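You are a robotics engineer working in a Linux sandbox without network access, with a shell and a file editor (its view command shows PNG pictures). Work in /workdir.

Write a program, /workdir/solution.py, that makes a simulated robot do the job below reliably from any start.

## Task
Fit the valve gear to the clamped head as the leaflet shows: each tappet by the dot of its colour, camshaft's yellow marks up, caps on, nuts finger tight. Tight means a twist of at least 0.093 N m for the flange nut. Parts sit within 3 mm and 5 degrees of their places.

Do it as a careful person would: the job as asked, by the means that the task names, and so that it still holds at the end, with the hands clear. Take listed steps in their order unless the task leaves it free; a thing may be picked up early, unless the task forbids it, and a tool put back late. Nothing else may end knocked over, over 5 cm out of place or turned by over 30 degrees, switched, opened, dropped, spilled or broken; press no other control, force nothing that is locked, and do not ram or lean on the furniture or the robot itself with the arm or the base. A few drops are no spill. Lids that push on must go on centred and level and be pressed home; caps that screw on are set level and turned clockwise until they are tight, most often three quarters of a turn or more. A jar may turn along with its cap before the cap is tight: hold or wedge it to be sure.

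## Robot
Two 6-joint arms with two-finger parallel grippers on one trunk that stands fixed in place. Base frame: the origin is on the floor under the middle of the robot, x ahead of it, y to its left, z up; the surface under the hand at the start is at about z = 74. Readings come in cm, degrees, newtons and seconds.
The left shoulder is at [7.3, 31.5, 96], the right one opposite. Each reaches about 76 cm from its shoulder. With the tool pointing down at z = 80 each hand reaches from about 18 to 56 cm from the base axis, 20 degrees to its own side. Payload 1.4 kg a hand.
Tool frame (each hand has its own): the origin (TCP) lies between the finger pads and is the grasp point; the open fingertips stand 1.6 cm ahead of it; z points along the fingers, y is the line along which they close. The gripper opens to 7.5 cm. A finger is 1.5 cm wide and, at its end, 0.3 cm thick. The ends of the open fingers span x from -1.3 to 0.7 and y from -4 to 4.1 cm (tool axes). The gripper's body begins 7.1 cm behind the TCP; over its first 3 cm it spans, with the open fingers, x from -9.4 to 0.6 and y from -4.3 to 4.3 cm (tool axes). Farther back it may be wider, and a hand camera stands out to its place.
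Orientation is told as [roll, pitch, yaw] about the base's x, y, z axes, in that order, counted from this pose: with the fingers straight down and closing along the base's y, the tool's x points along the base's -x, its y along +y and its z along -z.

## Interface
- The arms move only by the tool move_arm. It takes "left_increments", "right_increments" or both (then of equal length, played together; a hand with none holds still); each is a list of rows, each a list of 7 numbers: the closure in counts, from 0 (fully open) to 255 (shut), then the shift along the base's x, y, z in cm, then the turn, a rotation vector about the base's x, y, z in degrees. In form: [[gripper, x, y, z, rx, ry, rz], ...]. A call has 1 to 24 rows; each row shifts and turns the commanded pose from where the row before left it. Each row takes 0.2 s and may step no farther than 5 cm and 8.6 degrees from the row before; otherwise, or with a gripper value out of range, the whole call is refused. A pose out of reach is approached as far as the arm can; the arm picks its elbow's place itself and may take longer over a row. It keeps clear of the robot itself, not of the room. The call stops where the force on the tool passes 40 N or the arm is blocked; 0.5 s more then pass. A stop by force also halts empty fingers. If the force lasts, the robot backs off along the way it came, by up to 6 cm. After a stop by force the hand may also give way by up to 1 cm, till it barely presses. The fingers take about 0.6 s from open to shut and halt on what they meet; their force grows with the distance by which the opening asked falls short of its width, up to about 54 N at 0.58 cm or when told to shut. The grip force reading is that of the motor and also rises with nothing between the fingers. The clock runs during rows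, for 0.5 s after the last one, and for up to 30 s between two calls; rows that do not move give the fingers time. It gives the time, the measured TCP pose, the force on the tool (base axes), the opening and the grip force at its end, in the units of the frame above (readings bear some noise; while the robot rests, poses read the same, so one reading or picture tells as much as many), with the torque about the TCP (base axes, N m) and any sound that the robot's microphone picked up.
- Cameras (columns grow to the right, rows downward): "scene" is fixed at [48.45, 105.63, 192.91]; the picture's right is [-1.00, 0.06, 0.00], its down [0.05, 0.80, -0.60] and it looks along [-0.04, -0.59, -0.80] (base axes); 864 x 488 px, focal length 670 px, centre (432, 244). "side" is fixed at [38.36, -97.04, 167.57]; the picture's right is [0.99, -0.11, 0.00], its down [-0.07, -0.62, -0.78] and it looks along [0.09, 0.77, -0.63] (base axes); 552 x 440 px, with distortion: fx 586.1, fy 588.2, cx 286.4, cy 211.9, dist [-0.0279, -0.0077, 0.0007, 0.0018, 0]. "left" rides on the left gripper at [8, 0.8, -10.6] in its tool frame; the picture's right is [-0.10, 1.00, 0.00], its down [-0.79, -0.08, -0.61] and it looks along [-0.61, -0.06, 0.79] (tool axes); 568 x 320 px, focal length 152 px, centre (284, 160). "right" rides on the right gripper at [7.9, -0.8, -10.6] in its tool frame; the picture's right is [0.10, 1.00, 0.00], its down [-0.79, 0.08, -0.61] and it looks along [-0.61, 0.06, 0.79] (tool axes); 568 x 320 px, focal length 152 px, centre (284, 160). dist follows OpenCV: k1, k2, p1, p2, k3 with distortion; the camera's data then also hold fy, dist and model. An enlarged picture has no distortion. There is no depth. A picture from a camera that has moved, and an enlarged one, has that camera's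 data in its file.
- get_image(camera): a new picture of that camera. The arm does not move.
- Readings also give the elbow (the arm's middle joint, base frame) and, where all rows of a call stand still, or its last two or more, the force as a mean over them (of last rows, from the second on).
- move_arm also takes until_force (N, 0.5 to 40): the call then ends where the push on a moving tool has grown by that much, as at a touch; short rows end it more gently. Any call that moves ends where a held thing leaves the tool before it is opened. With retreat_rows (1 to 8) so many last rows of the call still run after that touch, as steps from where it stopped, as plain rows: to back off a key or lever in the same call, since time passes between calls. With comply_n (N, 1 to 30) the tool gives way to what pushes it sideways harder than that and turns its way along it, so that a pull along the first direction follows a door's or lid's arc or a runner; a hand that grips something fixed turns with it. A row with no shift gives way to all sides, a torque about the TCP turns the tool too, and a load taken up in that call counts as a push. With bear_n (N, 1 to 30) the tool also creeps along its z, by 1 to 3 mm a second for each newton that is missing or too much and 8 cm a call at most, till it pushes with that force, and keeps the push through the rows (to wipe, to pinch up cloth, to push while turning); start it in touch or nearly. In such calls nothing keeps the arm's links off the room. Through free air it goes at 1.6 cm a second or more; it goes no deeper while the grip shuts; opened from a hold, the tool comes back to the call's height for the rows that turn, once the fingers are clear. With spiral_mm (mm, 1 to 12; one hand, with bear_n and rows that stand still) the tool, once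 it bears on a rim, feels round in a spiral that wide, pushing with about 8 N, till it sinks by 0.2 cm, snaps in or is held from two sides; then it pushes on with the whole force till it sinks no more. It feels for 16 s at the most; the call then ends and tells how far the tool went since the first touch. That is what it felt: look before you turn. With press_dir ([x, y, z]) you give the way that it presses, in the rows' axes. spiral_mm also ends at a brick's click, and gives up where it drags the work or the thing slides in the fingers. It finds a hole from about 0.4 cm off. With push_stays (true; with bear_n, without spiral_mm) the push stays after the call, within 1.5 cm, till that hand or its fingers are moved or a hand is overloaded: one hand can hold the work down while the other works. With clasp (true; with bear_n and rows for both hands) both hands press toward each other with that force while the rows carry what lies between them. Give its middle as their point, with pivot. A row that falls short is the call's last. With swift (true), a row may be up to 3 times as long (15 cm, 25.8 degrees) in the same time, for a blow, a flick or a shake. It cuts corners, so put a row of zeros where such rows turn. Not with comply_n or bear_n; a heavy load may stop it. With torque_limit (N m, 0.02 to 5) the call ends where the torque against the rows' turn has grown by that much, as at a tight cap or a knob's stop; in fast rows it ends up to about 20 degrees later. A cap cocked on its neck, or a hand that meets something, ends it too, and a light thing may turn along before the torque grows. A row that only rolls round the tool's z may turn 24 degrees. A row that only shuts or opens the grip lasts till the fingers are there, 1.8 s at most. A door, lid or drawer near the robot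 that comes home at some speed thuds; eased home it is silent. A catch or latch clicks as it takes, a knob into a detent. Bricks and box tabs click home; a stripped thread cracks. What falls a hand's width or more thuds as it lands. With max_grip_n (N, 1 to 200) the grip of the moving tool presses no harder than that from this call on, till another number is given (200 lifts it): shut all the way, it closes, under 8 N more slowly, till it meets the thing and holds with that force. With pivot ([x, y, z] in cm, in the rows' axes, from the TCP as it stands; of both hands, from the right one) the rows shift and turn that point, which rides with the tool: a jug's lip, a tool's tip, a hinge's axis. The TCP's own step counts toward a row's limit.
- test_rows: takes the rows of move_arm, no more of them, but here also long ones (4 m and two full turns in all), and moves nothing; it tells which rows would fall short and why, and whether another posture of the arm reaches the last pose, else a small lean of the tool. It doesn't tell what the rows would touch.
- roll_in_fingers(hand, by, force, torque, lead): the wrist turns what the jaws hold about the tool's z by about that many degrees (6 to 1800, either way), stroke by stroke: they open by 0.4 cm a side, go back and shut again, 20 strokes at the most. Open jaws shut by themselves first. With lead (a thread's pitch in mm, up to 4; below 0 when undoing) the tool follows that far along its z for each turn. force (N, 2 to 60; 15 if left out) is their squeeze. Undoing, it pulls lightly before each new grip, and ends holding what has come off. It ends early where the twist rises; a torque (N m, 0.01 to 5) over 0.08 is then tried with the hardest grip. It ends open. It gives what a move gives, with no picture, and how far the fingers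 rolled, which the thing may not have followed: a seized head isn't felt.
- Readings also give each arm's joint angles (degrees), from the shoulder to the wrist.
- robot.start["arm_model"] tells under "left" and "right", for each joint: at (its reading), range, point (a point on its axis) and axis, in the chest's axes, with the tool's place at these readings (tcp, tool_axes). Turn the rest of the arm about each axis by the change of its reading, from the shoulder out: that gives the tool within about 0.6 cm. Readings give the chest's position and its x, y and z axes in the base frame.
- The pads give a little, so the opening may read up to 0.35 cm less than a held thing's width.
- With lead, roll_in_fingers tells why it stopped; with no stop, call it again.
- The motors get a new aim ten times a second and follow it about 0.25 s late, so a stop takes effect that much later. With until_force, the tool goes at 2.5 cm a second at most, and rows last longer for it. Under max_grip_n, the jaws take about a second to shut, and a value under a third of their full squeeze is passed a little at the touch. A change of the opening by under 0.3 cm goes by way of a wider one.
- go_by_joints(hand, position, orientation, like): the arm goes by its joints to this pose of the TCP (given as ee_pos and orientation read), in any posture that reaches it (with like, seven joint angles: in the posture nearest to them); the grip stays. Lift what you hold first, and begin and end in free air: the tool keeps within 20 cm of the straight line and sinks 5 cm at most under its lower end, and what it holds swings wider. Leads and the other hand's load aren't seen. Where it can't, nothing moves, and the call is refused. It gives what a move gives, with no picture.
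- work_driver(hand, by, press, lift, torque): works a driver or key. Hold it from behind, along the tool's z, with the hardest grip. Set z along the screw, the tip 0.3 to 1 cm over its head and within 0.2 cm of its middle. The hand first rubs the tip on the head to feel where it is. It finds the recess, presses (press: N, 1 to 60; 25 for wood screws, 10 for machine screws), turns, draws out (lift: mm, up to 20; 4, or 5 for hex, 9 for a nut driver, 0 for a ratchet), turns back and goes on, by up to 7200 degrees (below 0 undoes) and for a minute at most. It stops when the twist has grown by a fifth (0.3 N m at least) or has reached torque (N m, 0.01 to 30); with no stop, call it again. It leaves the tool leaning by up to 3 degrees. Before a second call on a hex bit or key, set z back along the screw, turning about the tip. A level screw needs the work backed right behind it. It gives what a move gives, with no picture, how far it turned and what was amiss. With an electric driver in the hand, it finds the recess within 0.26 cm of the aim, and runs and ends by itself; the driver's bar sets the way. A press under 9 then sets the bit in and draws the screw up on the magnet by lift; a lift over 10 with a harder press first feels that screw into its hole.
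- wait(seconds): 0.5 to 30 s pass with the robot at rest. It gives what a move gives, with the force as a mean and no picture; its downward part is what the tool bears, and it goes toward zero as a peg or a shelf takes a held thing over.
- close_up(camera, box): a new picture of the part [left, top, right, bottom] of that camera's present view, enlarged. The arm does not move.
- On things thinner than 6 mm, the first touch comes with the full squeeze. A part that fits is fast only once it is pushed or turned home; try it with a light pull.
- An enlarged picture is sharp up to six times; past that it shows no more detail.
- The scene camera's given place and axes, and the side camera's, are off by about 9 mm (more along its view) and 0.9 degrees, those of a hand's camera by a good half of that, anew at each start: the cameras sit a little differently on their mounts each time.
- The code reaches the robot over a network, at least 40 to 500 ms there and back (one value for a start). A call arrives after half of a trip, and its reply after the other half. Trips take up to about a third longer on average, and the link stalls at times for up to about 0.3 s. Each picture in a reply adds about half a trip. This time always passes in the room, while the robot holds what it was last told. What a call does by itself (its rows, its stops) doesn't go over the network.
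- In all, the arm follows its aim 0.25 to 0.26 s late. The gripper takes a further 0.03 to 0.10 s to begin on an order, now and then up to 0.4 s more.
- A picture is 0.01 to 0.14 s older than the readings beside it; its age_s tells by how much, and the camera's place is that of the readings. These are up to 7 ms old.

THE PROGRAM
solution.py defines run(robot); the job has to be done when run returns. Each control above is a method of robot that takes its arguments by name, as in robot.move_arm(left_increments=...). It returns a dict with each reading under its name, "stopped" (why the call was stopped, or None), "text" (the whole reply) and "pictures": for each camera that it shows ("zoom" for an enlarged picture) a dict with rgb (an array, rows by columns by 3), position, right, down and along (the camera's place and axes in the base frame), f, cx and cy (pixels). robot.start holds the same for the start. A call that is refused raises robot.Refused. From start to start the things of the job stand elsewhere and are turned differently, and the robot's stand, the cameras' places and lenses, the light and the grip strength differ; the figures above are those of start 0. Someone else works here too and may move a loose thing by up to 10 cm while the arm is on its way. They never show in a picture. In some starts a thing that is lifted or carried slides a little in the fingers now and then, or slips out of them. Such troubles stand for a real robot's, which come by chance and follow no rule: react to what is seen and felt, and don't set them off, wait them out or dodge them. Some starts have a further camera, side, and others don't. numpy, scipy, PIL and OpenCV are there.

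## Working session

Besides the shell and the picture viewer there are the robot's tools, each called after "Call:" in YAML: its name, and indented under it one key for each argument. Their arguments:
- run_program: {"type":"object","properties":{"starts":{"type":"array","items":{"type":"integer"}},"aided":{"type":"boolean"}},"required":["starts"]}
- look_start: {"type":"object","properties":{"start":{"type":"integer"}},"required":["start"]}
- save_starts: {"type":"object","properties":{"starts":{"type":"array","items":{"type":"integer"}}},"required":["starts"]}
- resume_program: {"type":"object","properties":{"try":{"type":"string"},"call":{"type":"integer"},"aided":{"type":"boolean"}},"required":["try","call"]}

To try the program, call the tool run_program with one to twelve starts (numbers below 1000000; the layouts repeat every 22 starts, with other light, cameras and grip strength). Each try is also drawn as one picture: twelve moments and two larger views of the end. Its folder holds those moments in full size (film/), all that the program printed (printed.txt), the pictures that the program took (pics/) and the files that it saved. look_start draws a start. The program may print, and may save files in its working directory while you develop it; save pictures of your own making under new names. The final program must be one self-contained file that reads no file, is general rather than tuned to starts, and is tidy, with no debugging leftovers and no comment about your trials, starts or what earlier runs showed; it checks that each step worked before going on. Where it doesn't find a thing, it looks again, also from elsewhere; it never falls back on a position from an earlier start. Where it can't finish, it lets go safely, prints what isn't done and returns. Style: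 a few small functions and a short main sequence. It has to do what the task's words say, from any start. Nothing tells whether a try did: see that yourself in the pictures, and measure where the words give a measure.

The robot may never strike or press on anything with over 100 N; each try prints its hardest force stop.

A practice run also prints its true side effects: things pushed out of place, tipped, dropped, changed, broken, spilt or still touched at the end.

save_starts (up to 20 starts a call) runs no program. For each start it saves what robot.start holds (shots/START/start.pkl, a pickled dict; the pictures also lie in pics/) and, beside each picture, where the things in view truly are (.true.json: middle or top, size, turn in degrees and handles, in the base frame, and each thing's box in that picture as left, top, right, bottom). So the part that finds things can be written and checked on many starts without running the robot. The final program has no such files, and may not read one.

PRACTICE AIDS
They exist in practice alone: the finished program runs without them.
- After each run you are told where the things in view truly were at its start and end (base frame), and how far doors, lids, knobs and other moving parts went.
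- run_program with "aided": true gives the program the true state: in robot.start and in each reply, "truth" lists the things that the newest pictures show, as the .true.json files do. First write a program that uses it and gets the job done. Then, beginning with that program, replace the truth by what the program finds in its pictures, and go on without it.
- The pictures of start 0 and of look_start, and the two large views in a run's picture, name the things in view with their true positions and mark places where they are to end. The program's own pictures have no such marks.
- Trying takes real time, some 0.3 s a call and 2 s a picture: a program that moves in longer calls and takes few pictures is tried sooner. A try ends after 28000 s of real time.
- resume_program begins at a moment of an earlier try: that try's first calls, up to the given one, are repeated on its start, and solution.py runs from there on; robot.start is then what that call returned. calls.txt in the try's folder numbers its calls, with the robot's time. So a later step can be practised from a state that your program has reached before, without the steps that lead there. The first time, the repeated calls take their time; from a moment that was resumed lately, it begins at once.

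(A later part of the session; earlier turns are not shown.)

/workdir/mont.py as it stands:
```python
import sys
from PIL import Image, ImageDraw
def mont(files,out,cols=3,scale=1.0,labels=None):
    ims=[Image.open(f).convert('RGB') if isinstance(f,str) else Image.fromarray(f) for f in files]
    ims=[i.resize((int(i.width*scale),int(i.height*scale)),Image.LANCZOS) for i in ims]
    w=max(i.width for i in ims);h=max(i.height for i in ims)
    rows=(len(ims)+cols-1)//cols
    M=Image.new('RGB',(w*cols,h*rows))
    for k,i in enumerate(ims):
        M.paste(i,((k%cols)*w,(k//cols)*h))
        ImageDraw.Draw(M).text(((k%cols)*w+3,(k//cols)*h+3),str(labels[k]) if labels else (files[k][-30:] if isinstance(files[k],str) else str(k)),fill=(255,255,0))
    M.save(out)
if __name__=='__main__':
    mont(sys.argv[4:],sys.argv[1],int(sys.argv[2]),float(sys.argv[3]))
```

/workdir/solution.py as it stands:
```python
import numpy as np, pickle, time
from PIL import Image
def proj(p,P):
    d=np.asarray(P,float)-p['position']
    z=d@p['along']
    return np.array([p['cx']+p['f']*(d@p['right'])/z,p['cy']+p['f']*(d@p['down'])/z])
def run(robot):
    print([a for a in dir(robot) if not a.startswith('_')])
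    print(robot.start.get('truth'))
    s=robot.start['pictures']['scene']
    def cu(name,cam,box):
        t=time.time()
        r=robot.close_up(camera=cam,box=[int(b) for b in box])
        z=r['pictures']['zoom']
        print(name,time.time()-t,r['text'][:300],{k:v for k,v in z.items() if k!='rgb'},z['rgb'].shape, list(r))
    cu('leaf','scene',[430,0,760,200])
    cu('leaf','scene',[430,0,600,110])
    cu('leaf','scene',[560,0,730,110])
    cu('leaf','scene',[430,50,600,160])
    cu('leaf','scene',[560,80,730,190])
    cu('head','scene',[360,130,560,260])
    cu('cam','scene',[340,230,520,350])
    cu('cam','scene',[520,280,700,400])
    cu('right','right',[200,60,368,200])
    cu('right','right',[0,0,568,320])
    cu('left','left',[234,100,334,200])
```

View /workdir/tmp/m1.png

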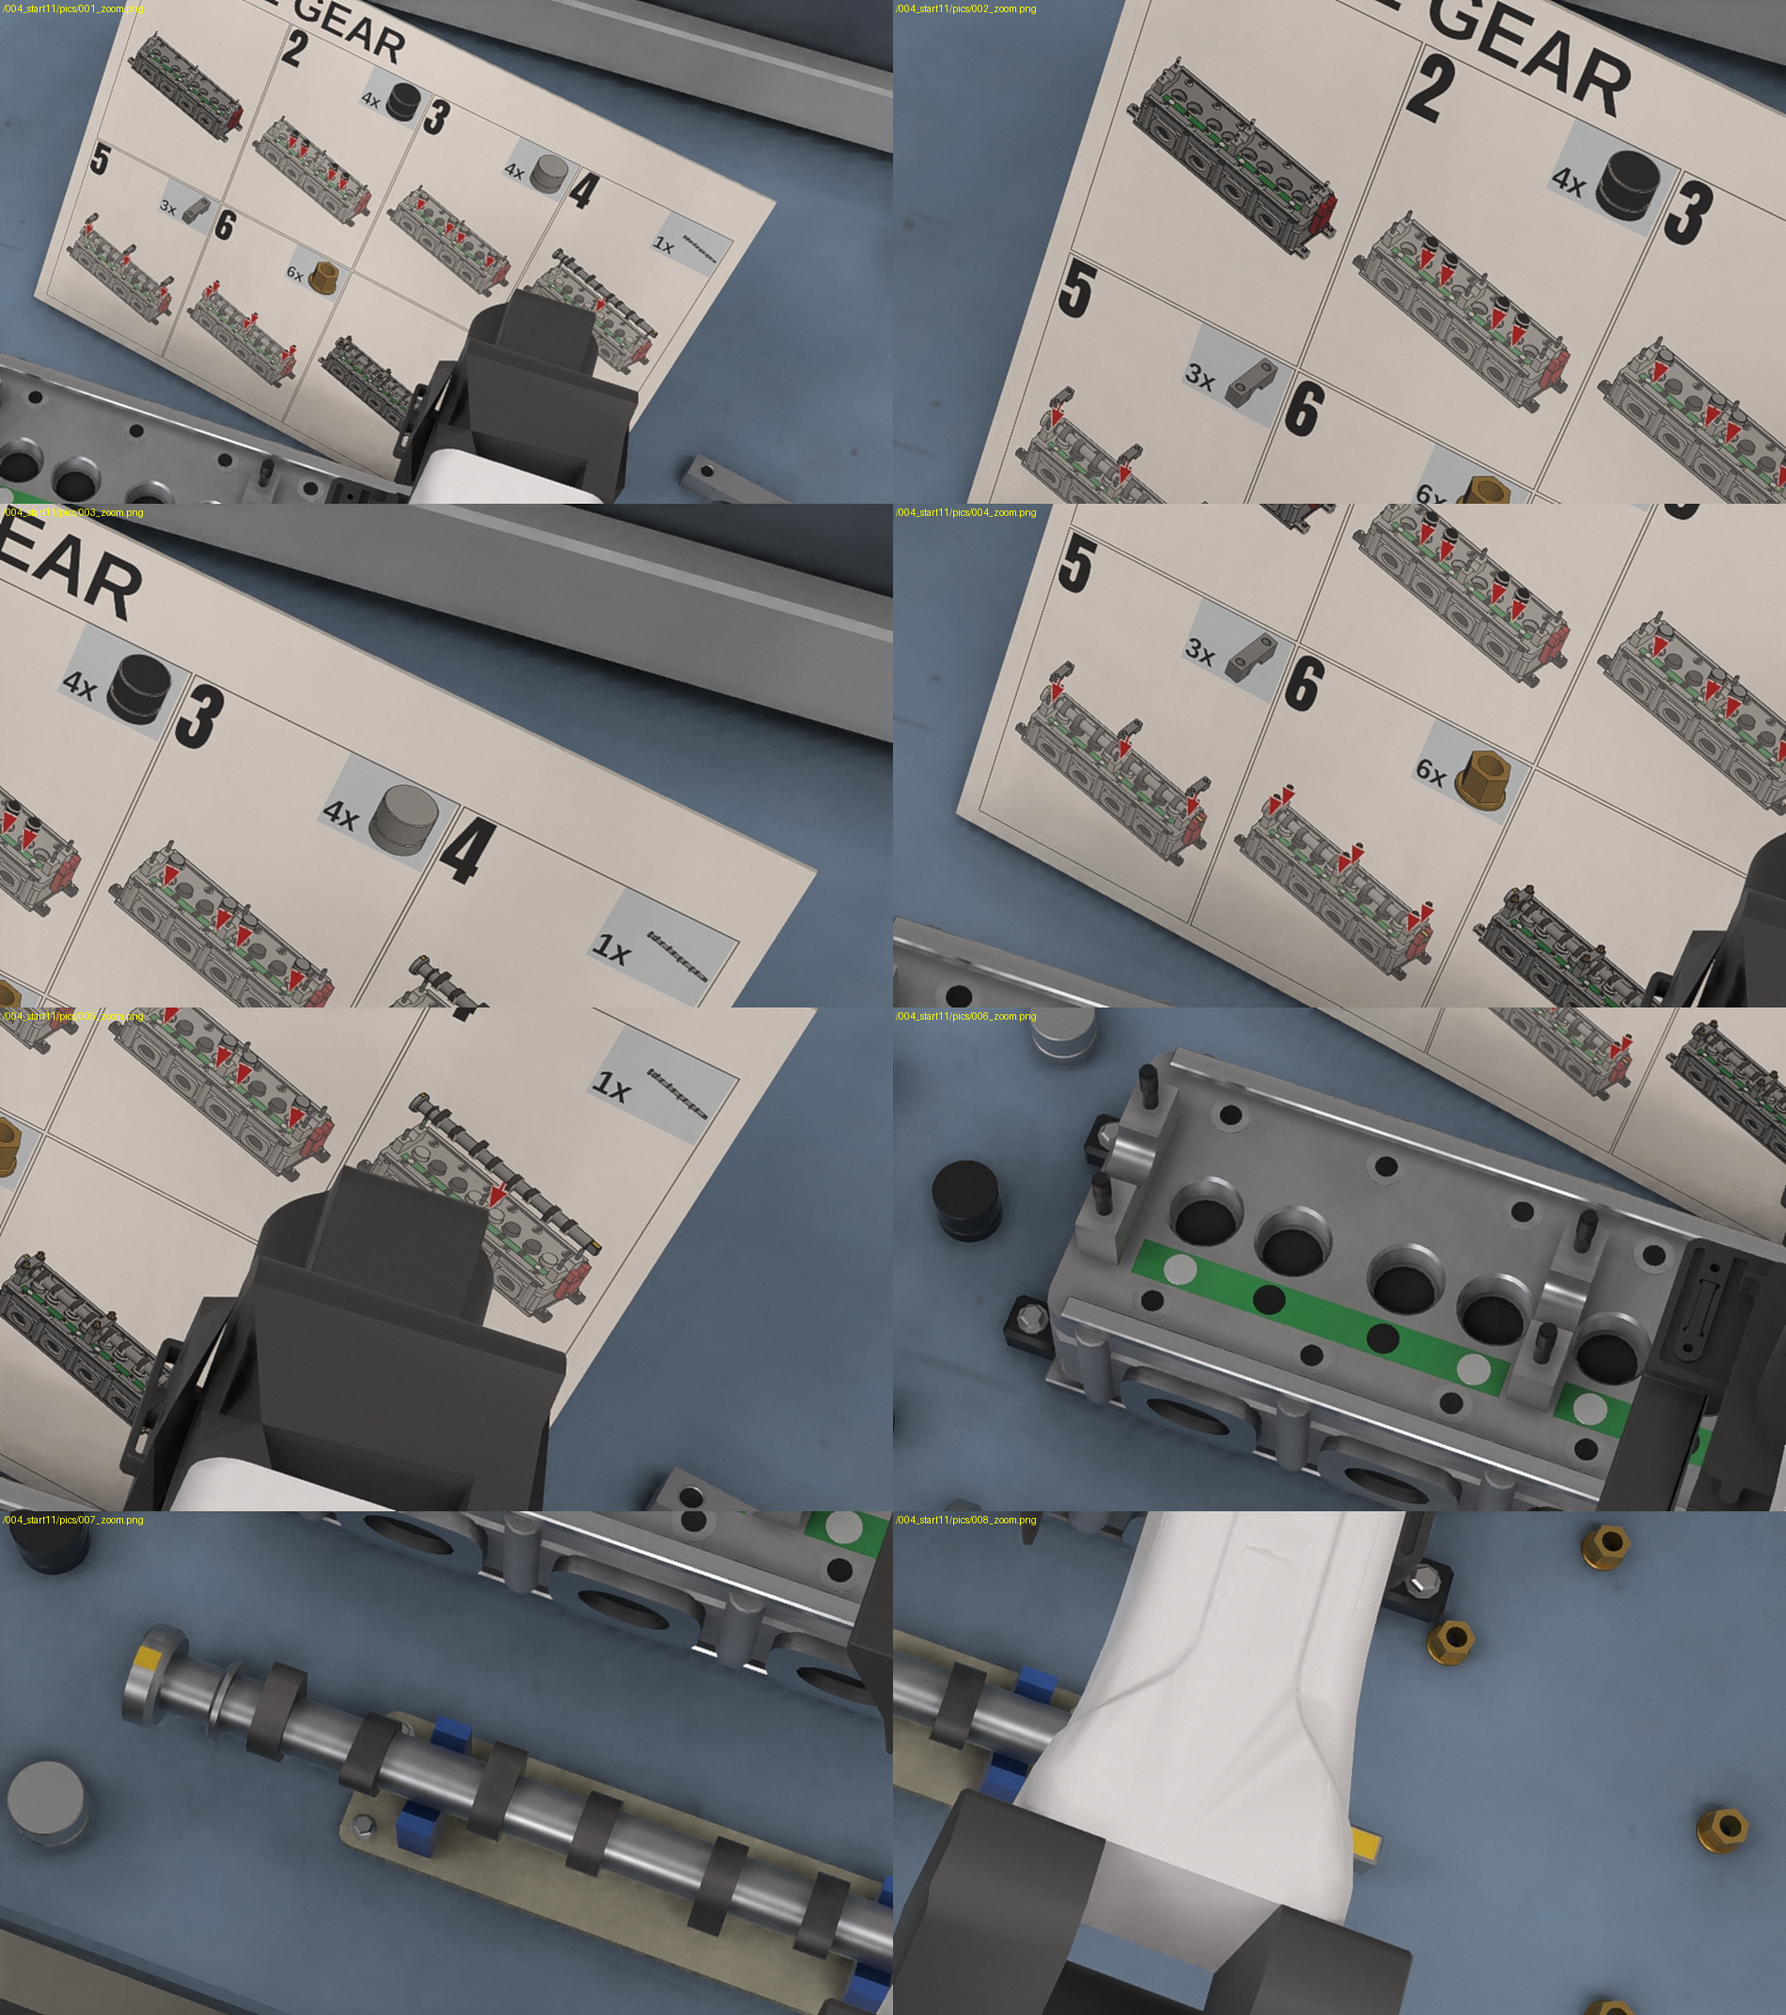

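View /workdir/runs/004_start11/film.png

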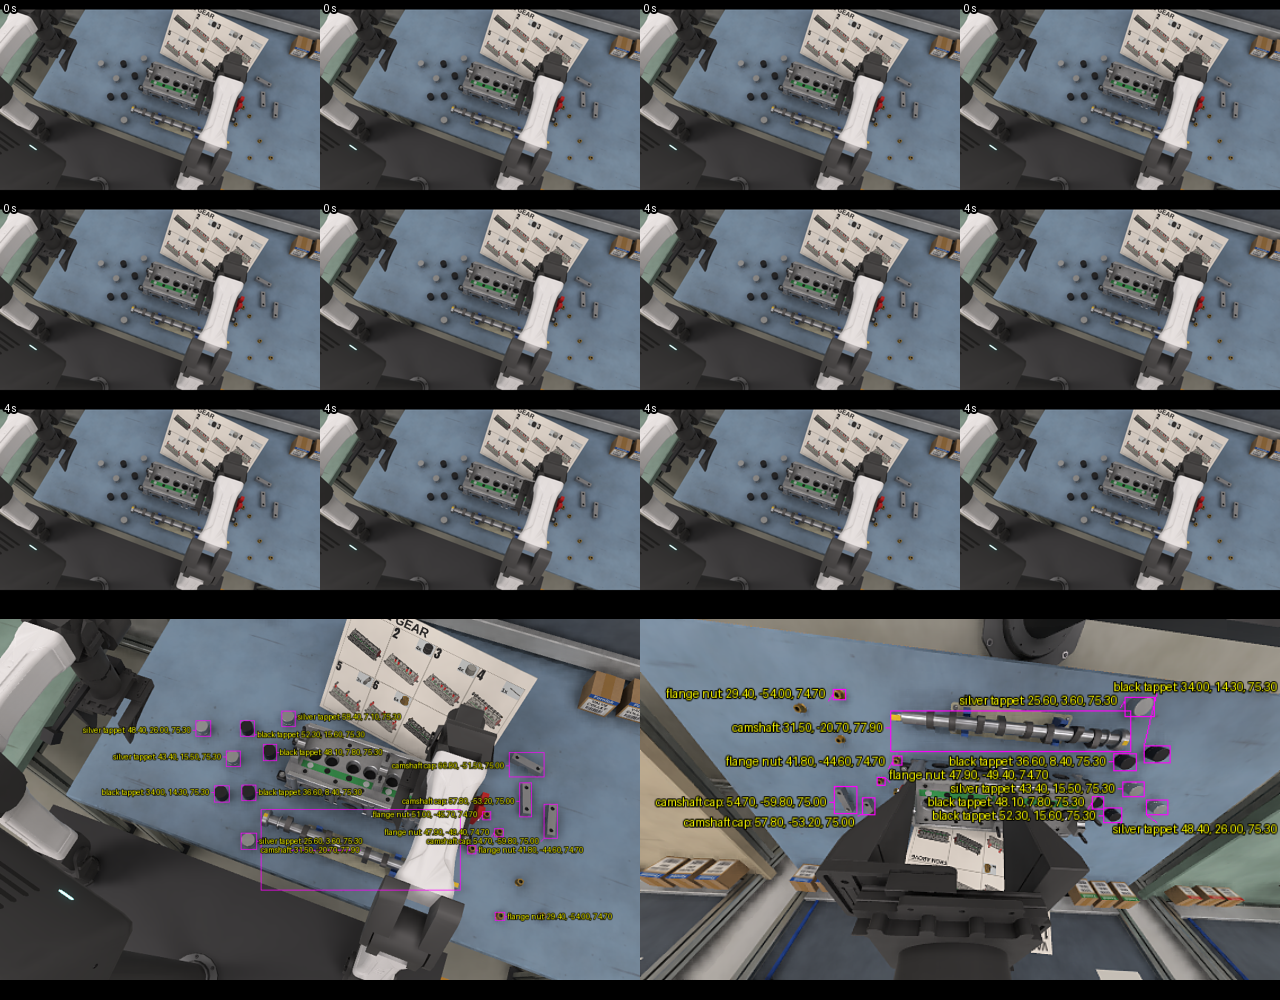

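```bash
cd /workdir; cat > base0.py <<'E'
import numpy as np, pickle, time, os
from scipy.spatial.transform import Rotation as Rot
R0=np.diag([-1.,1,-1])
def ori2R(o): return Rot.from_euler('xyz',o,degrees=True).as_matrix()@R0
def R2ori(R): return Rot.from_matrix(R@R0.T).as_euler('xyz',degrees=True)
class Arm:
    def __init__(s,robot,side):
        s.r=robot;s.side=side;s.last=robot.start
        s.p=np.array(s.last[side+'_ee_pos']);s.R=ori2R(s.last[side+'_orientation']);s.g=0
    def goto(s,p,o=None,g=None,step=4.5,hold=0,**kw):
        p=np.array(p,float);R=s.R if o is None else ori2R(o)
        if g is not None:s.g=g
        dp=p-s.p;dr=Rot.from_matrix(R@s.R.T).as_rotvec(degrees=True)
        n=int(max(1,np.ceil(np.linalg.norm(dp)/step),np.ceil(np.linalg.norm(dr)/7)))
        rows=[[s.g,*(dp/n),*(dr/n)]]*n+[[s.g,0,0,0,0,0,0]]*hold
        t=time.time()
        for i in range(0,len(rows),24):
            s.last=s.r.move_arm(**{s.side+'_increments':[[float(x) for x in r] for r in rows[i:i+24]]},**kw)
        s.p=p;s.R=R
        print('goto',p.round(2),o,'->',s.last[s.side+'_ee_pos'],s.last[s.side+'_orientation'],s.last[s.side+'_force'],s.last['stopped'],'t',s.last['time'],round(time.time()-t,2),list(s.last.get('pictures',{})))
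        return s.last
E
cat base0.py > solution.py; cat >> solution.py <<'E'
def run(robot):
    print(os.getcwd(),os.listdir('.'),os.cpu_count())
    a=Arm(robot,'right')
    r=a.goto([38,-20,100],[0,0,0])
    print(r['text'])
    t=time.time();r=robot.get_image(camera='right');print(time.time()-t,r['text'],list(r['pictures']))
    r=a.goto([45,-20,93],[0,0,0])
    robot.get_image(camera='right')
    robot.close_up(camera='right',box=[142,60,426,220])
    robot.close_up(camera='right',box=[142,140,426,300])
    for i in range(4): a.goto(a.p+[0.1,0,0])
    for i in range(4): a.goto(a.p+[-0.1,0,0])
    for i in range(4): a.goto(a.p+[0,0.1,0])
    for i in range(4): a.goto(a.p+[0,-0.1,0])
    for i in range(4): a.goto(a.p+[0,0,0.1])
    for i in range(4): a.goto(a.p+[0,0,-0.1])
    r=robot.wait(seconds=2);print(r['text'])
    a.goto(a.p,g=255,hold=3)
    robot.close_up(camera='right',box=[142,100,426,260])
    r=robot.test_rows(right_increments=[[255,20,0,0,0,0,0]]);print(r['text'],list(r))
    t=time.time();r=robot.go_by_joints(hand='right',position=[45,-20,96],orientation=[0,0,80]);print(r['text'],time.time()-t)
    robot.get_image(camera='right')
    robot.get_image(camera='scene')
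    t=time.time();r=robot.roll_in_fingers(hand='right',by=180);print(r['text'],time.time()-t)
E
```

```text
(no output)
```

Call:
run_program:
  starts: [11]

```text
start 11: the program ran to its end; ended at 37 s after 38 calls; force stops 0; side effects: none; picture: runs/005_start11/film.png
truly, at the start (base frame, cm): camshaft middle [31.5, -20.7, 77.9], turned -90.0 degrees; silver tappet middle [25.6, 3.6, 75.3], turned 38.0 degrees; black tappet middle [34.0, 14.3, 75.3], turned 10.0 degrees; black tappet middle [48.1, 7.8, 75.3], turned -27.0 degrees; silver tappet middle [48.4, 26.0, 75.3], turned 23.0 degrees; silver tappet middle [43.4, 15.5, 75.3], turned 125.0 degrees; black tappet middle [36.6, 8.4, 75.3], turned 171.0 degrees; black tappet middle [52.3, 15.6, 75.3], turned 16.0 degrees; silver tappet middle [58.4, 7.1, 75.3], turned 36.0 degrees; camshaft cap middle [66.8, -51.5, 75.0], turned 168.0 degrees; camshaft cap middle [57.8, -53.2, 75.0], turned 103.0 degrees; camshaft cap middle [54.7, -59.8, 75.0], turned -82.0 degrees; flange nut middle [47.9, -49.4, 74.7], turned 165.0 degrees; flange nut middle [51.0, -45.7, 74.7], turned -64.0 degrees; flange nut middle [29.4, -54.0, 74.7], turned 175.0 degrees; flange nut middle [41.8, -44.6, 74.7], turned -15.0 degrees
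truly, at the end (base frame, cm): camshaft middle [31.5, -20.7, 77.9], turned -90.0 degrees; silver tappet middle [25.6, 3.6, 75.3], turned 38.0 degrees; black tappet middle [34.0, 14.3, 75.3], turned 10.0 degrees; black tappet middle [48.1, 7.8, 75.3], turned -27.0 degrees; silver tappet middle [48.4, 26.0, 75.3], turned 23.0 degrees; silver tappet middle [43.4, 15.5, 75.3], turned 125.0 degrees; black tappet middle [36.6, 8.4, 75.3], turned 171.0 degrees; black tappet middle [52.3, 15.6, 75.3], turned 16.0 degrees; silver tappet middle [58.4, 7.1, 75.3], turned 36.0 degrees; camshaft cap middle [66.8, -51.5, 75.0], turned 168.0 degrees; camshaft cap middle [57.8, -53.2, 75.0], turned 103.0 degrees; camshaft cap middle [54.7, -59.8, 75.0], turned -82.0 degrees; flange nut middle [47.9, -49.4, 74.7], turned 165.0 degrees; flange nut middle [51.0, -45.7, 74.7], turned -64.0 degrees; flange nut middle [29.4, -54.0, 74.7], turned 175.0 degrees; flange nut middle [41.8, -44.6, 74.7], turned -15.0 degrees
 0.7, 0.2]
left_mean force: [0.18, -0.03, -0.06]
left_wrist_torque: [-0.04, 0.0, 0.0]
left_opening: 7.51
left_grasp_force: 0.1
left_joint angles: [0.3, 4.6, 0.0, 90.8, 84.5, 90.3, -0.2]
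left_elbow: [10.1, 30.0, 122.31]
right_ee_pos: [44.9, -19.96, 92.8]
right_orientation: [0.0, 0.5, -0.1]
right_force: [1.8, -0.2, 0.8]
right_mean force: [1.97, 0.65, 0.39]
right_wrist_torque: [0.03, 0.02, -0.02]
right_opening: 7.51
right_grasp_force: 0.1
right_joint angles: [13.0, 41.4, 0.0, 60.2, 79.0, 89.9, 13.1]
right_elbow: [24.9, -25.6, 115.79]
chest position: [-0.01, -0.02, 96.02]
chest axes: [[1.0, 0.0, 0.0], [0.0, 1.0, 0.0], [0.0, 0.0, 1.0]]
goto [ 45. -20.  93.] None -> [44.93, -20.0, 92.79] [-0.1, 0.4, 0.0] [1.8, 1.5, 0.7] None t 32.2 0.93 []
right hand would fall short: row 1 (row 1: joint 4 at its end (1 is at the shoulder); short by 16.4 cm and 0.0 degrees; no clear posture reaches the last pose from here) ['stopped', 'text', 'right hand would fall short', 'pictures']
time: 34.3
left_ee_pos: [30.7, 29.98, 101.97]
left_orientation: [0.3, -0.1, -0.5]
left_force: [0.7, 0.6, 0.4]
left_wrist_torque: [0.02, 0.0, -0.06]
left_opening: 7.51
left_grasp_force: 0.0
left_joint angles: [0.3, 4.6, 0.0, 90.8, 84.5, 90.3, -0.2]
left_elbow: [10.1, 30.0, 122.31]
right_ee_pos: [45.08, -20.05, 95.73]
right_orientation: [0.0, 0.1, 79.8]
right_force: [4.5, 0.7, 0.8]
right_wrist_torque: [-0.02, 0.02, -0.07]
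right_opening: 0.0
right_grasp_force: 41.2
right_joint angles: [19.7, 35.3, 0.0, 63.5, 81.3, 90.1, -60.1]
right_elbow: [22.21, -24.2, 117.6]
chest position: [-0.01, -0.02, 96.02]
chest axes: [[1.0, 0.0, 0.0], [0.0, 1.0, 0.0], [0.0, 0.0, 1.0]] 0.6437211036682129
time: 37.2
left_ee_pos: [30.7, 29.98, 101.97]
left_orientation: [0.3, -0.1, -0.5]
left_force: [-0.7, 0.6, 0.3]
left_mean force: [-0.16, -0.02, 0.01]
left_wrist_torque: [-0.03, -0.03, 0.0]
left_opening: 7.51
left_grasp_force: 0.0
left_joint angles: [0.3, 4.6, 0.0, 90.8, 84.5, 90.3, -0.2]
left_elbow: [10.1, 30.0, 122.31]
right_ee_pos: [45.06, -20.05, 95.71]
right_orientation: [0.1, 0.1, 79.8]
right_force: [2.1, 0.7, 0.6]
right_mean force: [2.19, 0.58, 0.59]
right_wrist_torque: [-0.01, 0.0, 0.01]
right_opening: 0.0
right_grasp_force: 40.5
right_joint angles: [19.7, 35.3, 0.0, 63.5, 81.3, 90.0, -60.0]
right_elbow: [22.21, -24.2, 117.6]
chest position: [-0.01, -0.02, 96.02]
chest axes: [[1.0, 0.0, 0.0], [0.0, 1.0, 0.0], [0.0, 0.0, 1.0]]
fingers rolled: 0.0
strokes: 0
stopped: the jaws are shut, and hold nothing 0.9322917461395264
```

```bash
cd /workdir; grep -v '^left_\|^right_\|^chest' runs/005_start11/printed.txt | cut -c1-220 | head -50; ls runs/005_start11/pics/*.png; python3 mont.py tmp/m1.png 3 1.0 $(ls runs/005_start11/pics/*.png | tail -n +5 | grep -v scene)
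```

```text
/workdir/runs/005_start11 ['.link', 'solution.py', 'printed.txt', 'pics'] 2
goto [ 38. -20. 100.] [0, 0, 0] -> [37.97, -20.04, 100.19] [0.2, -0.2, 0.0] [-6.2, -2.6, -3.0] None t 1.3 0.61 []
time: 1.3
right joints allow a turn about the tool's z of: [100.0, -140.0]
0.5022330284118652 taken ['right']
goto [ 45. -20.  93.] [0, 0, 0] -> [44.89, -19.92, 93.15] [0.1, -0.2, -0.2] [4.6, 1.9, 0.9] None t 3.1 0.73 []
goto [ 45.1 -20.   93. ] None -> [45.04, -19.91, 93.13] [0.1, -0.1, -0.1] [-4.9, -1.2, -2.3] None t 5.3 0.41 []
goto [ 45.2 -20.   93. ] None -> [45.16, -19.86, 93.07] [0.1, -0.2, -0.1] [-2.2, -0.1, -1.5] None t 6.2 0.56 []
goto [ 45.3 -20.   93. ] None -> [45.17, -19.87, 93.08] [0.1, -0.2, -0.1] [-2.8, 0.0, -0.8] None t 7.2 0.39 []
goto [ 45.4 -20.   93. ] None -> [45.3, -19.86, 93.11] [0.2, -0.3, -0.2] [-1.7, 0.6, -1.1] None t 8.1 0.4 []
goto [ 45.3 -20.   93. ] None -> [45.31, -19.84, 93.12] [0.2, -0.3, -0.1] [0.2, -0.3, 0.6] None t 9.1 0.44 []
goto [ 45.2 -20.   93. ] None -> [45.2, -19.82, 92.99] [0.1, -0.1, -0.1] [1.8, 1.0, 1.2] None t 10.1 0.43 []
goto [ 45.1 -20.   93. ] None -> [45.04, -19.82, 92.86] [0.0, 0.3, -0.1] [7.0, 1.3, 1.5] None t 11.0 0.41 []
goto [ 45. -20.  93.] None -> [45.02, -19.85, 92.83] [0.0, 0.4, -0.1] [2.6, 1.0, -0.3] None t 12.0 0.65 []
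goto [ 45.  -19.9  93. ] None -> [45.02, -19.85, 92.83] [0.0, 0.4, -0.1] [2.5, 1.2, -0.2] None t 13.0 0.39 []
goto [ 45.  -19.8  93. ] None -> [44.94, -19.83, 92.83] [0.0, 0.5, -0.1] [2.1, 0.1, 0.1] None t 13.9 0.39 []
goto [ 45.  -19.7  93. ] None -> [44.94, -19.83, 92.83] [0.0, 0.5, -0.1] [3.8, 1.6, 0.1] None t 14.9 0.46 []
goto [ 45.  -19.6  93. ] None -> [44.95, -19.71, 92.82] [0.0, 0.4, 0.0] [2.0, 0.5, 0.5] None t 15.9 0.37 []
goto [ 45.  -19.7  93. ] None -> [44.94, -19.72, 92.82] [0.0, 0.5, 0.0] [1.9, 0.1, 0.2] None t 16.8 0.46 []
goto [ 45.  -19.8  93. ] None -> [44.97, -19.83, 92.83] [0.0, 0.4, -0.1] [2.4, 0.4, 1.2] None t 17.8 0.72 []
goto [ 45.  -19.9  93. ] None -> [44.94, -19.92, 92.85] [0.0, 0.5, -0.2] [5.0, 2.7, 1.5] None t 18.8 0.52 []
goto [ 45. -20.  93.] None -> [44.92, -19.94, 92.73] [0.0, 0.6, -0.1] [2.3, 0.8, -0.1] None t 19.7 0.4 []
goto [ 45.  -20.   93.1] None -> [44.85, -19.9, 92.8] [-0.1, 0.6, -0.1] [5.1, 1.4, 0.1] None t 20.7 0.4 []
goto [ 45.  -20.   93.2] None -> [44.9, -19.95, 92.82] [0.0, 0.6, -0.1] [-0.3, 0.0, -1.4] None t 21.6 0.37 []
goto [ 45.  -20.   93.3] None -> [45.02, -19.89, 93.04] [0.0, 0.3, -0.1] [-1.3, 0.6, -0.3] None t 22.6 0.39 []
goto [ 45.  -20.   93.4] None -> [44.99, -19.91, 93.07] [0.0, 0.3, -0.1] [-0.8, -0.4, -0.5] None t 23.6 0.65 []
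goto [ 45.  -20.   93.3] None -> [45.04, -19.89, 93.05] [0.0, 0.2, -0.1] [1.9, 1.3, 1.2] None t 24.5 0.55 []
goto [ 45.  -20.   93.2] None -> [45.02, -19.9, 93.06] [0.0, 0.3, -0.1] [1.0, 0.7, -0.3] None t 25.5 0.56 []
goto [ 45.  -20.   93.1] None -> [45.03, -19.9, 93.04] [0.0, 0.2, -0.1] [1.4, 0.4, 0.9] None t 26.5 0.54 []
goto [ 45. -20.  93.] None -> [44.93, -19.96, 92.82] [0.0, 0.4, -0.1] [5.9, 2.6, 2.2] None t 27.4 0.46 []
time: 30.2
goto [ 45. -20.  93.] None -> [44.93, -20.0, 92.79] [-0.1, 0.4, 0.0] [1.8, 1.5, 0.7] None t 32.2 0.93 []
right hand would fall short: row 1 (row 1: joint 4 at its end (1 is at the shoulder); short by 16.4 cm and 0.0 degrees; no clear posture reaches the last pose from here) ['stopped', 'text', 'right hand would fall short',
time: 34.3
time: 37.2
fingers rolled: 0.0
strokes: 0
stopped: the jaws are shut, and hold nothing 0.9322917461395264
runs/005_start11/pics/000_left.png
runs/005_start11/pics/000_right.png
runs/005_start11/pics/000_scene.png
runs/005_start11/pics/000_side.png
runs/005_start11/pics/002_right.png
runs/005_start11/pics/004_right.png
runs/005_start11/pics/005_zoom.png
runs/005_start11/pics/006_zoom.png
runs/005_start11/pics/038_zoom.png
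runs/005_start11/pics/041_right.png
runs/005_start11/pics/042_scene.png
```

View /workdir/tmp/m1.png

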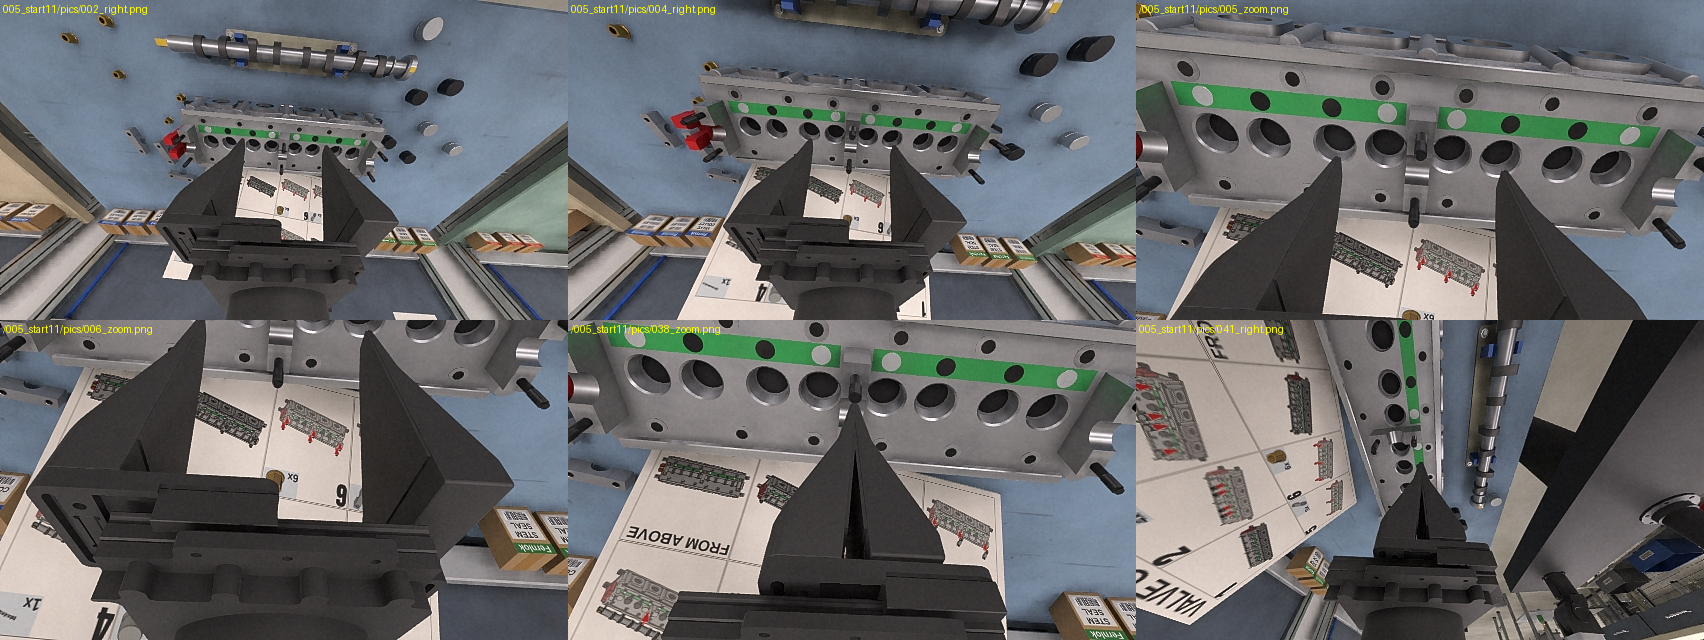

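```bash
cd /workdir; cat > kin.py <<'E'
import numpy as np
from scipy.spatial.transform import Rotation as Rot
R0=np.diag([-1.,1,-1])
def ori2R(o): return Rot.from_euler('xyz',o,degrees=True).as_matrix()@R0
def R2ori(R): return Rot.from_matrix(R@R0.T).as_euler('xyz',degrees=True)
L1,L2,OFF,L3,L4,LX=26.4,25.22,13.77,7.4,16.63,4.4
def ik(side,p,R):
    sg=1 if side=='right' else -1
    b=np.array([6.,-30*sg,96])
    W=np.asarray(p,float)-L4*R[:,2]-LX*R[:,0]-b
    a=np.arctan2(W[1],W[0]); u=np.array([np.cos(a),np.sin(a),0]); n=np.array([-u[1],u[0],0])
    z=R[:,2]
    yaw=np.arcsin(z@n); pit=np.arctan2(z@u,z[2])%(2*np.pi)
    d=np.sin(pit)*u+np.cos(pit)*np.array([0,0,1.])
    P=W-L3*d-2*u; r,h=P@u,P[2]; D=np.hypot(r,h)
    c=(D*D-L1*L1-L2*L2)/(2*L1*L2)
    if abs(c)>1: return None
    e=np.arccos(c); q2=np.arctan2(r,h)-np.arctan2(L2*np.sin(e),L1+L2*np.cos(e))
    q2,q4=np.degrees(q2),np.degrees(e)+OFF
    x0=np.cross(n,d); y0=np.cross(z,x0)
    roll=np.degrees(np.arctan2(R[:,0]@y0,R[:,0]@x0))
    return np.array([np.degrees(a),q2,q4,np.degrees(pit)-q2-q4,np.degrees(yaw),roll])
if __name__=='__main__':
    print(ik('right',[39.5,-29.99,88.3],ori2R([-0.3,.7,.4])))
    print(ik('left',[20.24,51.97,101.94],ori2R([.8,-.1,0])))
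    print(ik('right',[45.08,-20.05,95.73],ori2R([0,.1,79.8])))
E
python3 kin.py
cat base0.py > solution.py; cat >> solution.py <<'E'
def proj(p,P):
    d=np.asarray(P,float)-p['position']
    z=d@p['along']
    return np.array([p['cx']+p['f']*(d@p['right'])/z,p['cy']+p['f']*(d@p['down'])/z])
def run(robot):
    D=[]
    def cu(cam,P,zoom,tag,last=None):
        p=cams[cam];h,w=p['rgb'].shape[:2]
        c=proj(p,P);bw,bh=w/zoom,h/zoom
        x0=np.clip(c[0]-bw/2,0,w-bw);y0=np.clip(c[1]-bh/2,0,h-bh)
        r=robot.close_up(camera=cam,box=[float(x0),float(y0),float(x0+bw),float(y0+bh)])
        D.append(dict(tag=tag,cam=cam,pic=r['pictures']['zoom'],read={k:v for k,v in (last or {}).items() if k!='pictures'}))
    cams=dict(robot.start['pictures'])
    a=Arm(robot,'right');b=Arm(robot,'left')
    a.goto([22,-50,101],[0,0,0]);b.goto([22,50,101],[0,0,0])
    for y in (-16,0,16): cu('scene',[42,y,82],6,'scene')
    for y in (-14,14): cu('scene',[26,y,78],6,'scenecam')
    for y in (-16,0,16): cu('side',[42,y,82],6,'side')
    def look(arm,p,o,targets,zoom,tag):
        r=arm.goto(p,o,hold=2)
        cams[arm.side]=robot.get_image(camera=arm.side)['pictures'][arm.side]
        D.append(dict(tag=tag+'_full',cam=arm.side,pic=cams[arm.side],read={k:v for k,v in r.items() if k!='pictures'}))
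        for T in targets: cu(arm.side,T,zoom,tag,r)
    H=[[42,-12,83],[42,12,83]]
    for p,o in [([44,-15,95],[0,0,0]),([48,-8,97],[0,0,0]),([48,0,96],[0,0,10]),([38,0,95],[0,0,0]),([36,-18,93],[0,0,30]),([42,-22,93],[0,0,80]),([30,-5,92],[0,-15,0])]:
        look(a,p,o,H+[[42,0,83]],2.5,'head')
    a.goto([22,-50,101],[0,0,0])
    for p,o in [([44,15,95],[0,0,0]),([48,8,97],[0,0,0]),([48,0,96],[0,0,-10]),([38,0,95],[0,0,0]),([36,18,93],[0,0,-30]),([42,22,93],[0,0,-80]),([30,5,92],[0,-15,0])]:
        look(b,p,o,H+[[42,0,83]],2.5,'head')
    pickle.dump(D,open('D.pkl','wb'))
E
```

```text
[ 0.19429117 27.1084374  93.3103105  60.28017058 -0.30251121 -0.20569634]
[49.43129251  3.4116398  92.10049489 83.8151185   0.44431988 49.43320293]
[ 19.74525081  35.24979641  63.53198603  81.26813482  -0.08665027
 -60.05471144]
```

Call:
run_program:
  starts: [9]
  aided: true

```text
start 9: the program ran to its end; ended at 83 s after 81 calls; force stops 0; side effects: none; picture: runs/006_start9/film.png
truly, at the start (base frame, cm): camshaft middle [26.5, -0.7, 77.9], turned -90.0 degrees; silver tappet middle [32.2, 21.1, 75.3], turned 8.0 degrees; black tappet middle [26.1, 43.0, 75.3], turned -89.0 degrees; black tappet middle [40.4, 29.9, 75.3], turned 174.0 degrees; silver tappet middle [37.1, 35.5, 75.3], turned 13.0 degrees; silver tappet middle [45.8, 38.9, 75.3], turned -103.0 degrees; black tappet middle [28.9, 29.2, 75.3], turned -115.0 degrees; black tappet middle [43.3, 46.2, 75.3], turned -38.0 degrees; silver tappet middle [53.6, 37.2, 75.3], turned 123.0 degrees; camshaft cap middle [56.8, -28.5, 75.0], turned -52.0 degrees; camshaft cap middle [60.0, -35.6, 75.0], turned -103.0 degrees; camshaft cap middle [51.1, -50.3, 75.0], turned 68.0 degrees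; flange nut middle [44.1, -33.9, 74.7], turned -158.0 degrees; flange nut middle [49.7, -29.9, 74.7], turned 163.0 degrees; flange nut middle [21.8, -35.6, 74.7], turned -85.0 degrees; flange nut middle [28.1, -28.6, 74.7], turned 43.0 degrees
truly, at the end (base frame, cm): camshaft middle [26.5, -0.7, 77.9], turned -90.0 degrees; silver tappet middle [32.2, 21.1, 75.3], turned 8.0 degrees; black tappet middle [26.1, 43.0, 75.3], turned -89.0 degrees; black tappet middle [40.4, 29.9, 75.3], turned 174.0 degrees; silver tappet middle [37.1, 35.5, 75.3], turned 13.0 degrees; silver tappet middle [45.8, 38.9, 75.3], turned -103.0 degrees; black tappet middle [28.9, 29.2, 75.3], turned -115.0 degrees; black tappet middle [43.3, 46.2, 75.3], turned -38.0 degrees; silver tappet middle [53.6, 37.2, 75.3], turned 123.0 degrees; camshaft cap middle [56.8, -28.5, 75.0], turned -52.0 degrees; camshaft cap middle [60.0, -35.6, 75.0], turned -103.0 degrees; camshaft cap middle [51.1, -50.3, 75.0], turned 68.0 degrees; flange nut middle [44.1, -33.9, 74.7], turned -158.0 degrees; flange nut middle [49.7, -29.9, 74.7], turned 163.0 degrees; flange nut middle [21.8, -35.6, 74.7], turned -85.0 degrees; flange nut middle [28.1, -28.6, 74.7], turned 43.0 degrees
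goto [ 22. -50. 101.] [0, 0, 0] -> [21.45, -49.77, 101.36] [-0.1, 0.4, -0.2] [-2.3, 3.9, -3.5] None t 2.6 1.08 []
goto [ 22.  50. 101.] [0, 0, 0] -> [21.94, 50.2, 101.04] [0.1, 0.4, 0.1] [-0.9, -2.5, -0.6] None t 4.0 0.59 []
goto [ 44. -15.  95.] [0, 0, 0] -> [43.87, -15.22, 95.04] [0.5, -0.1, 0.2] [-7.5, -2.7, -2.1] None t 12.6 1.26 []
goto [48. -8. 97.] [0, 0, 0] -> [44.55, -13.91, 95.38] [0.5, -0.1, 0.0] [-6.4, -2.2, -2.9] None t 16.5 0.46 []
goto [48.  0. 96.] [0, 0, 10] -> [44.39, -12.05, 95.02] [0.5, -0.6, 2.6] [1.8, 0.8, 1.1] None t 20.3 0.77 []
goto [38.  0. 95.] [0, 0, 0] -> [33.96, -12.28, 93.26] [-0.5, 0.7, -7.2] [-2.1, -1.4, -2.4] None t 24.9 1.16 []
goto [ 36. -18.  93.] [0, 0, 30] -> [32.59, -30.14, 91.95] [0.2, -0.3, 22.2] [1.9, 0.5, 0.2] None t 29.9 1.36 []
goto [ 42. -22.  93.] [0, 0, 80] -> [38.74, -33.8, 91.94] [-0.2, -0.5, 72.6] [-1.2, -0.3, -0.8] None t 35.4 1.54 []
goto [30. -5. 92.] [0, -15, 0] -> [26.81, -16.73, 91.15] [2.4, -15.5, -7.5] [0.8, 0.9, 0.2] None t 41.6 2.51 []
goto [ 22. -50. 101.] [0, 0, 0] -> [18.4, -61.69, 100.18] [0.4, -1.0, -7.5] [-2.9, 6.4, -4.0] None t 47.4 1.85 []
goto [44. 15. 95.] [0, 0, 0] -> [44.18, 14.76, 95.19] [-0.7, -0.4, -0.1] [-8.2, 2.9, -3.6] None t 50.7 2.57 []
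goto [48.  8. 97.] [0, 0, 0] -> [46.05, 13.3, 95.21] [-1.8, -3.7, 0.0] [-4.6, 1.6, -2.6] None t 54.5 0.79 []
goto [48.  0. 96.] [0, 0, -10] -> [45.84, 12.26, 95.06] [-1.9, -3.8, -1.1] [-0.2, 0.2, -1.4] None t 58.3 0.97 []
goto [38.  0. 95.] [0, 0, 0] -> [34.58, 12.88, 93.89] [0.0, 0.3, 8.4] [1.0, -0.4, 0.1] None t 62.9 0.89 []
goto [36. 18. 93.] [0, 0, -30] -> [32.6, 30.63, 91.96] [0.0, 0.2, -21.2] [1.0, -0.3, 0.4] None t 67.9 1.07 []
goto [42. 22. 93.] [0, 0, -80] -> [38.33, 34.72, 91.96] [0.0, -0.5, -71.4] [-0.6, -0.8, 0.1] None t 73.5 1.68 []
goto [30.  5. 92.] [0, -15, 0] -> [26.75, 17.73, 90.98] [-2.3, -15.0, 8.8] [1.4, -0.3, 0.0] None t 80.0 1.62 []
```

```bash
cd /workdir; python3 -c "
import pickle
from mont import mont
D=pickle.load(open('runs/006_start9/D.pkl','rb'))
print(len(D))
mont([d['pic']['rgb'] for d in D[:8]],'tmp/m1.png',2,1.0)
"
```

```text
64
```

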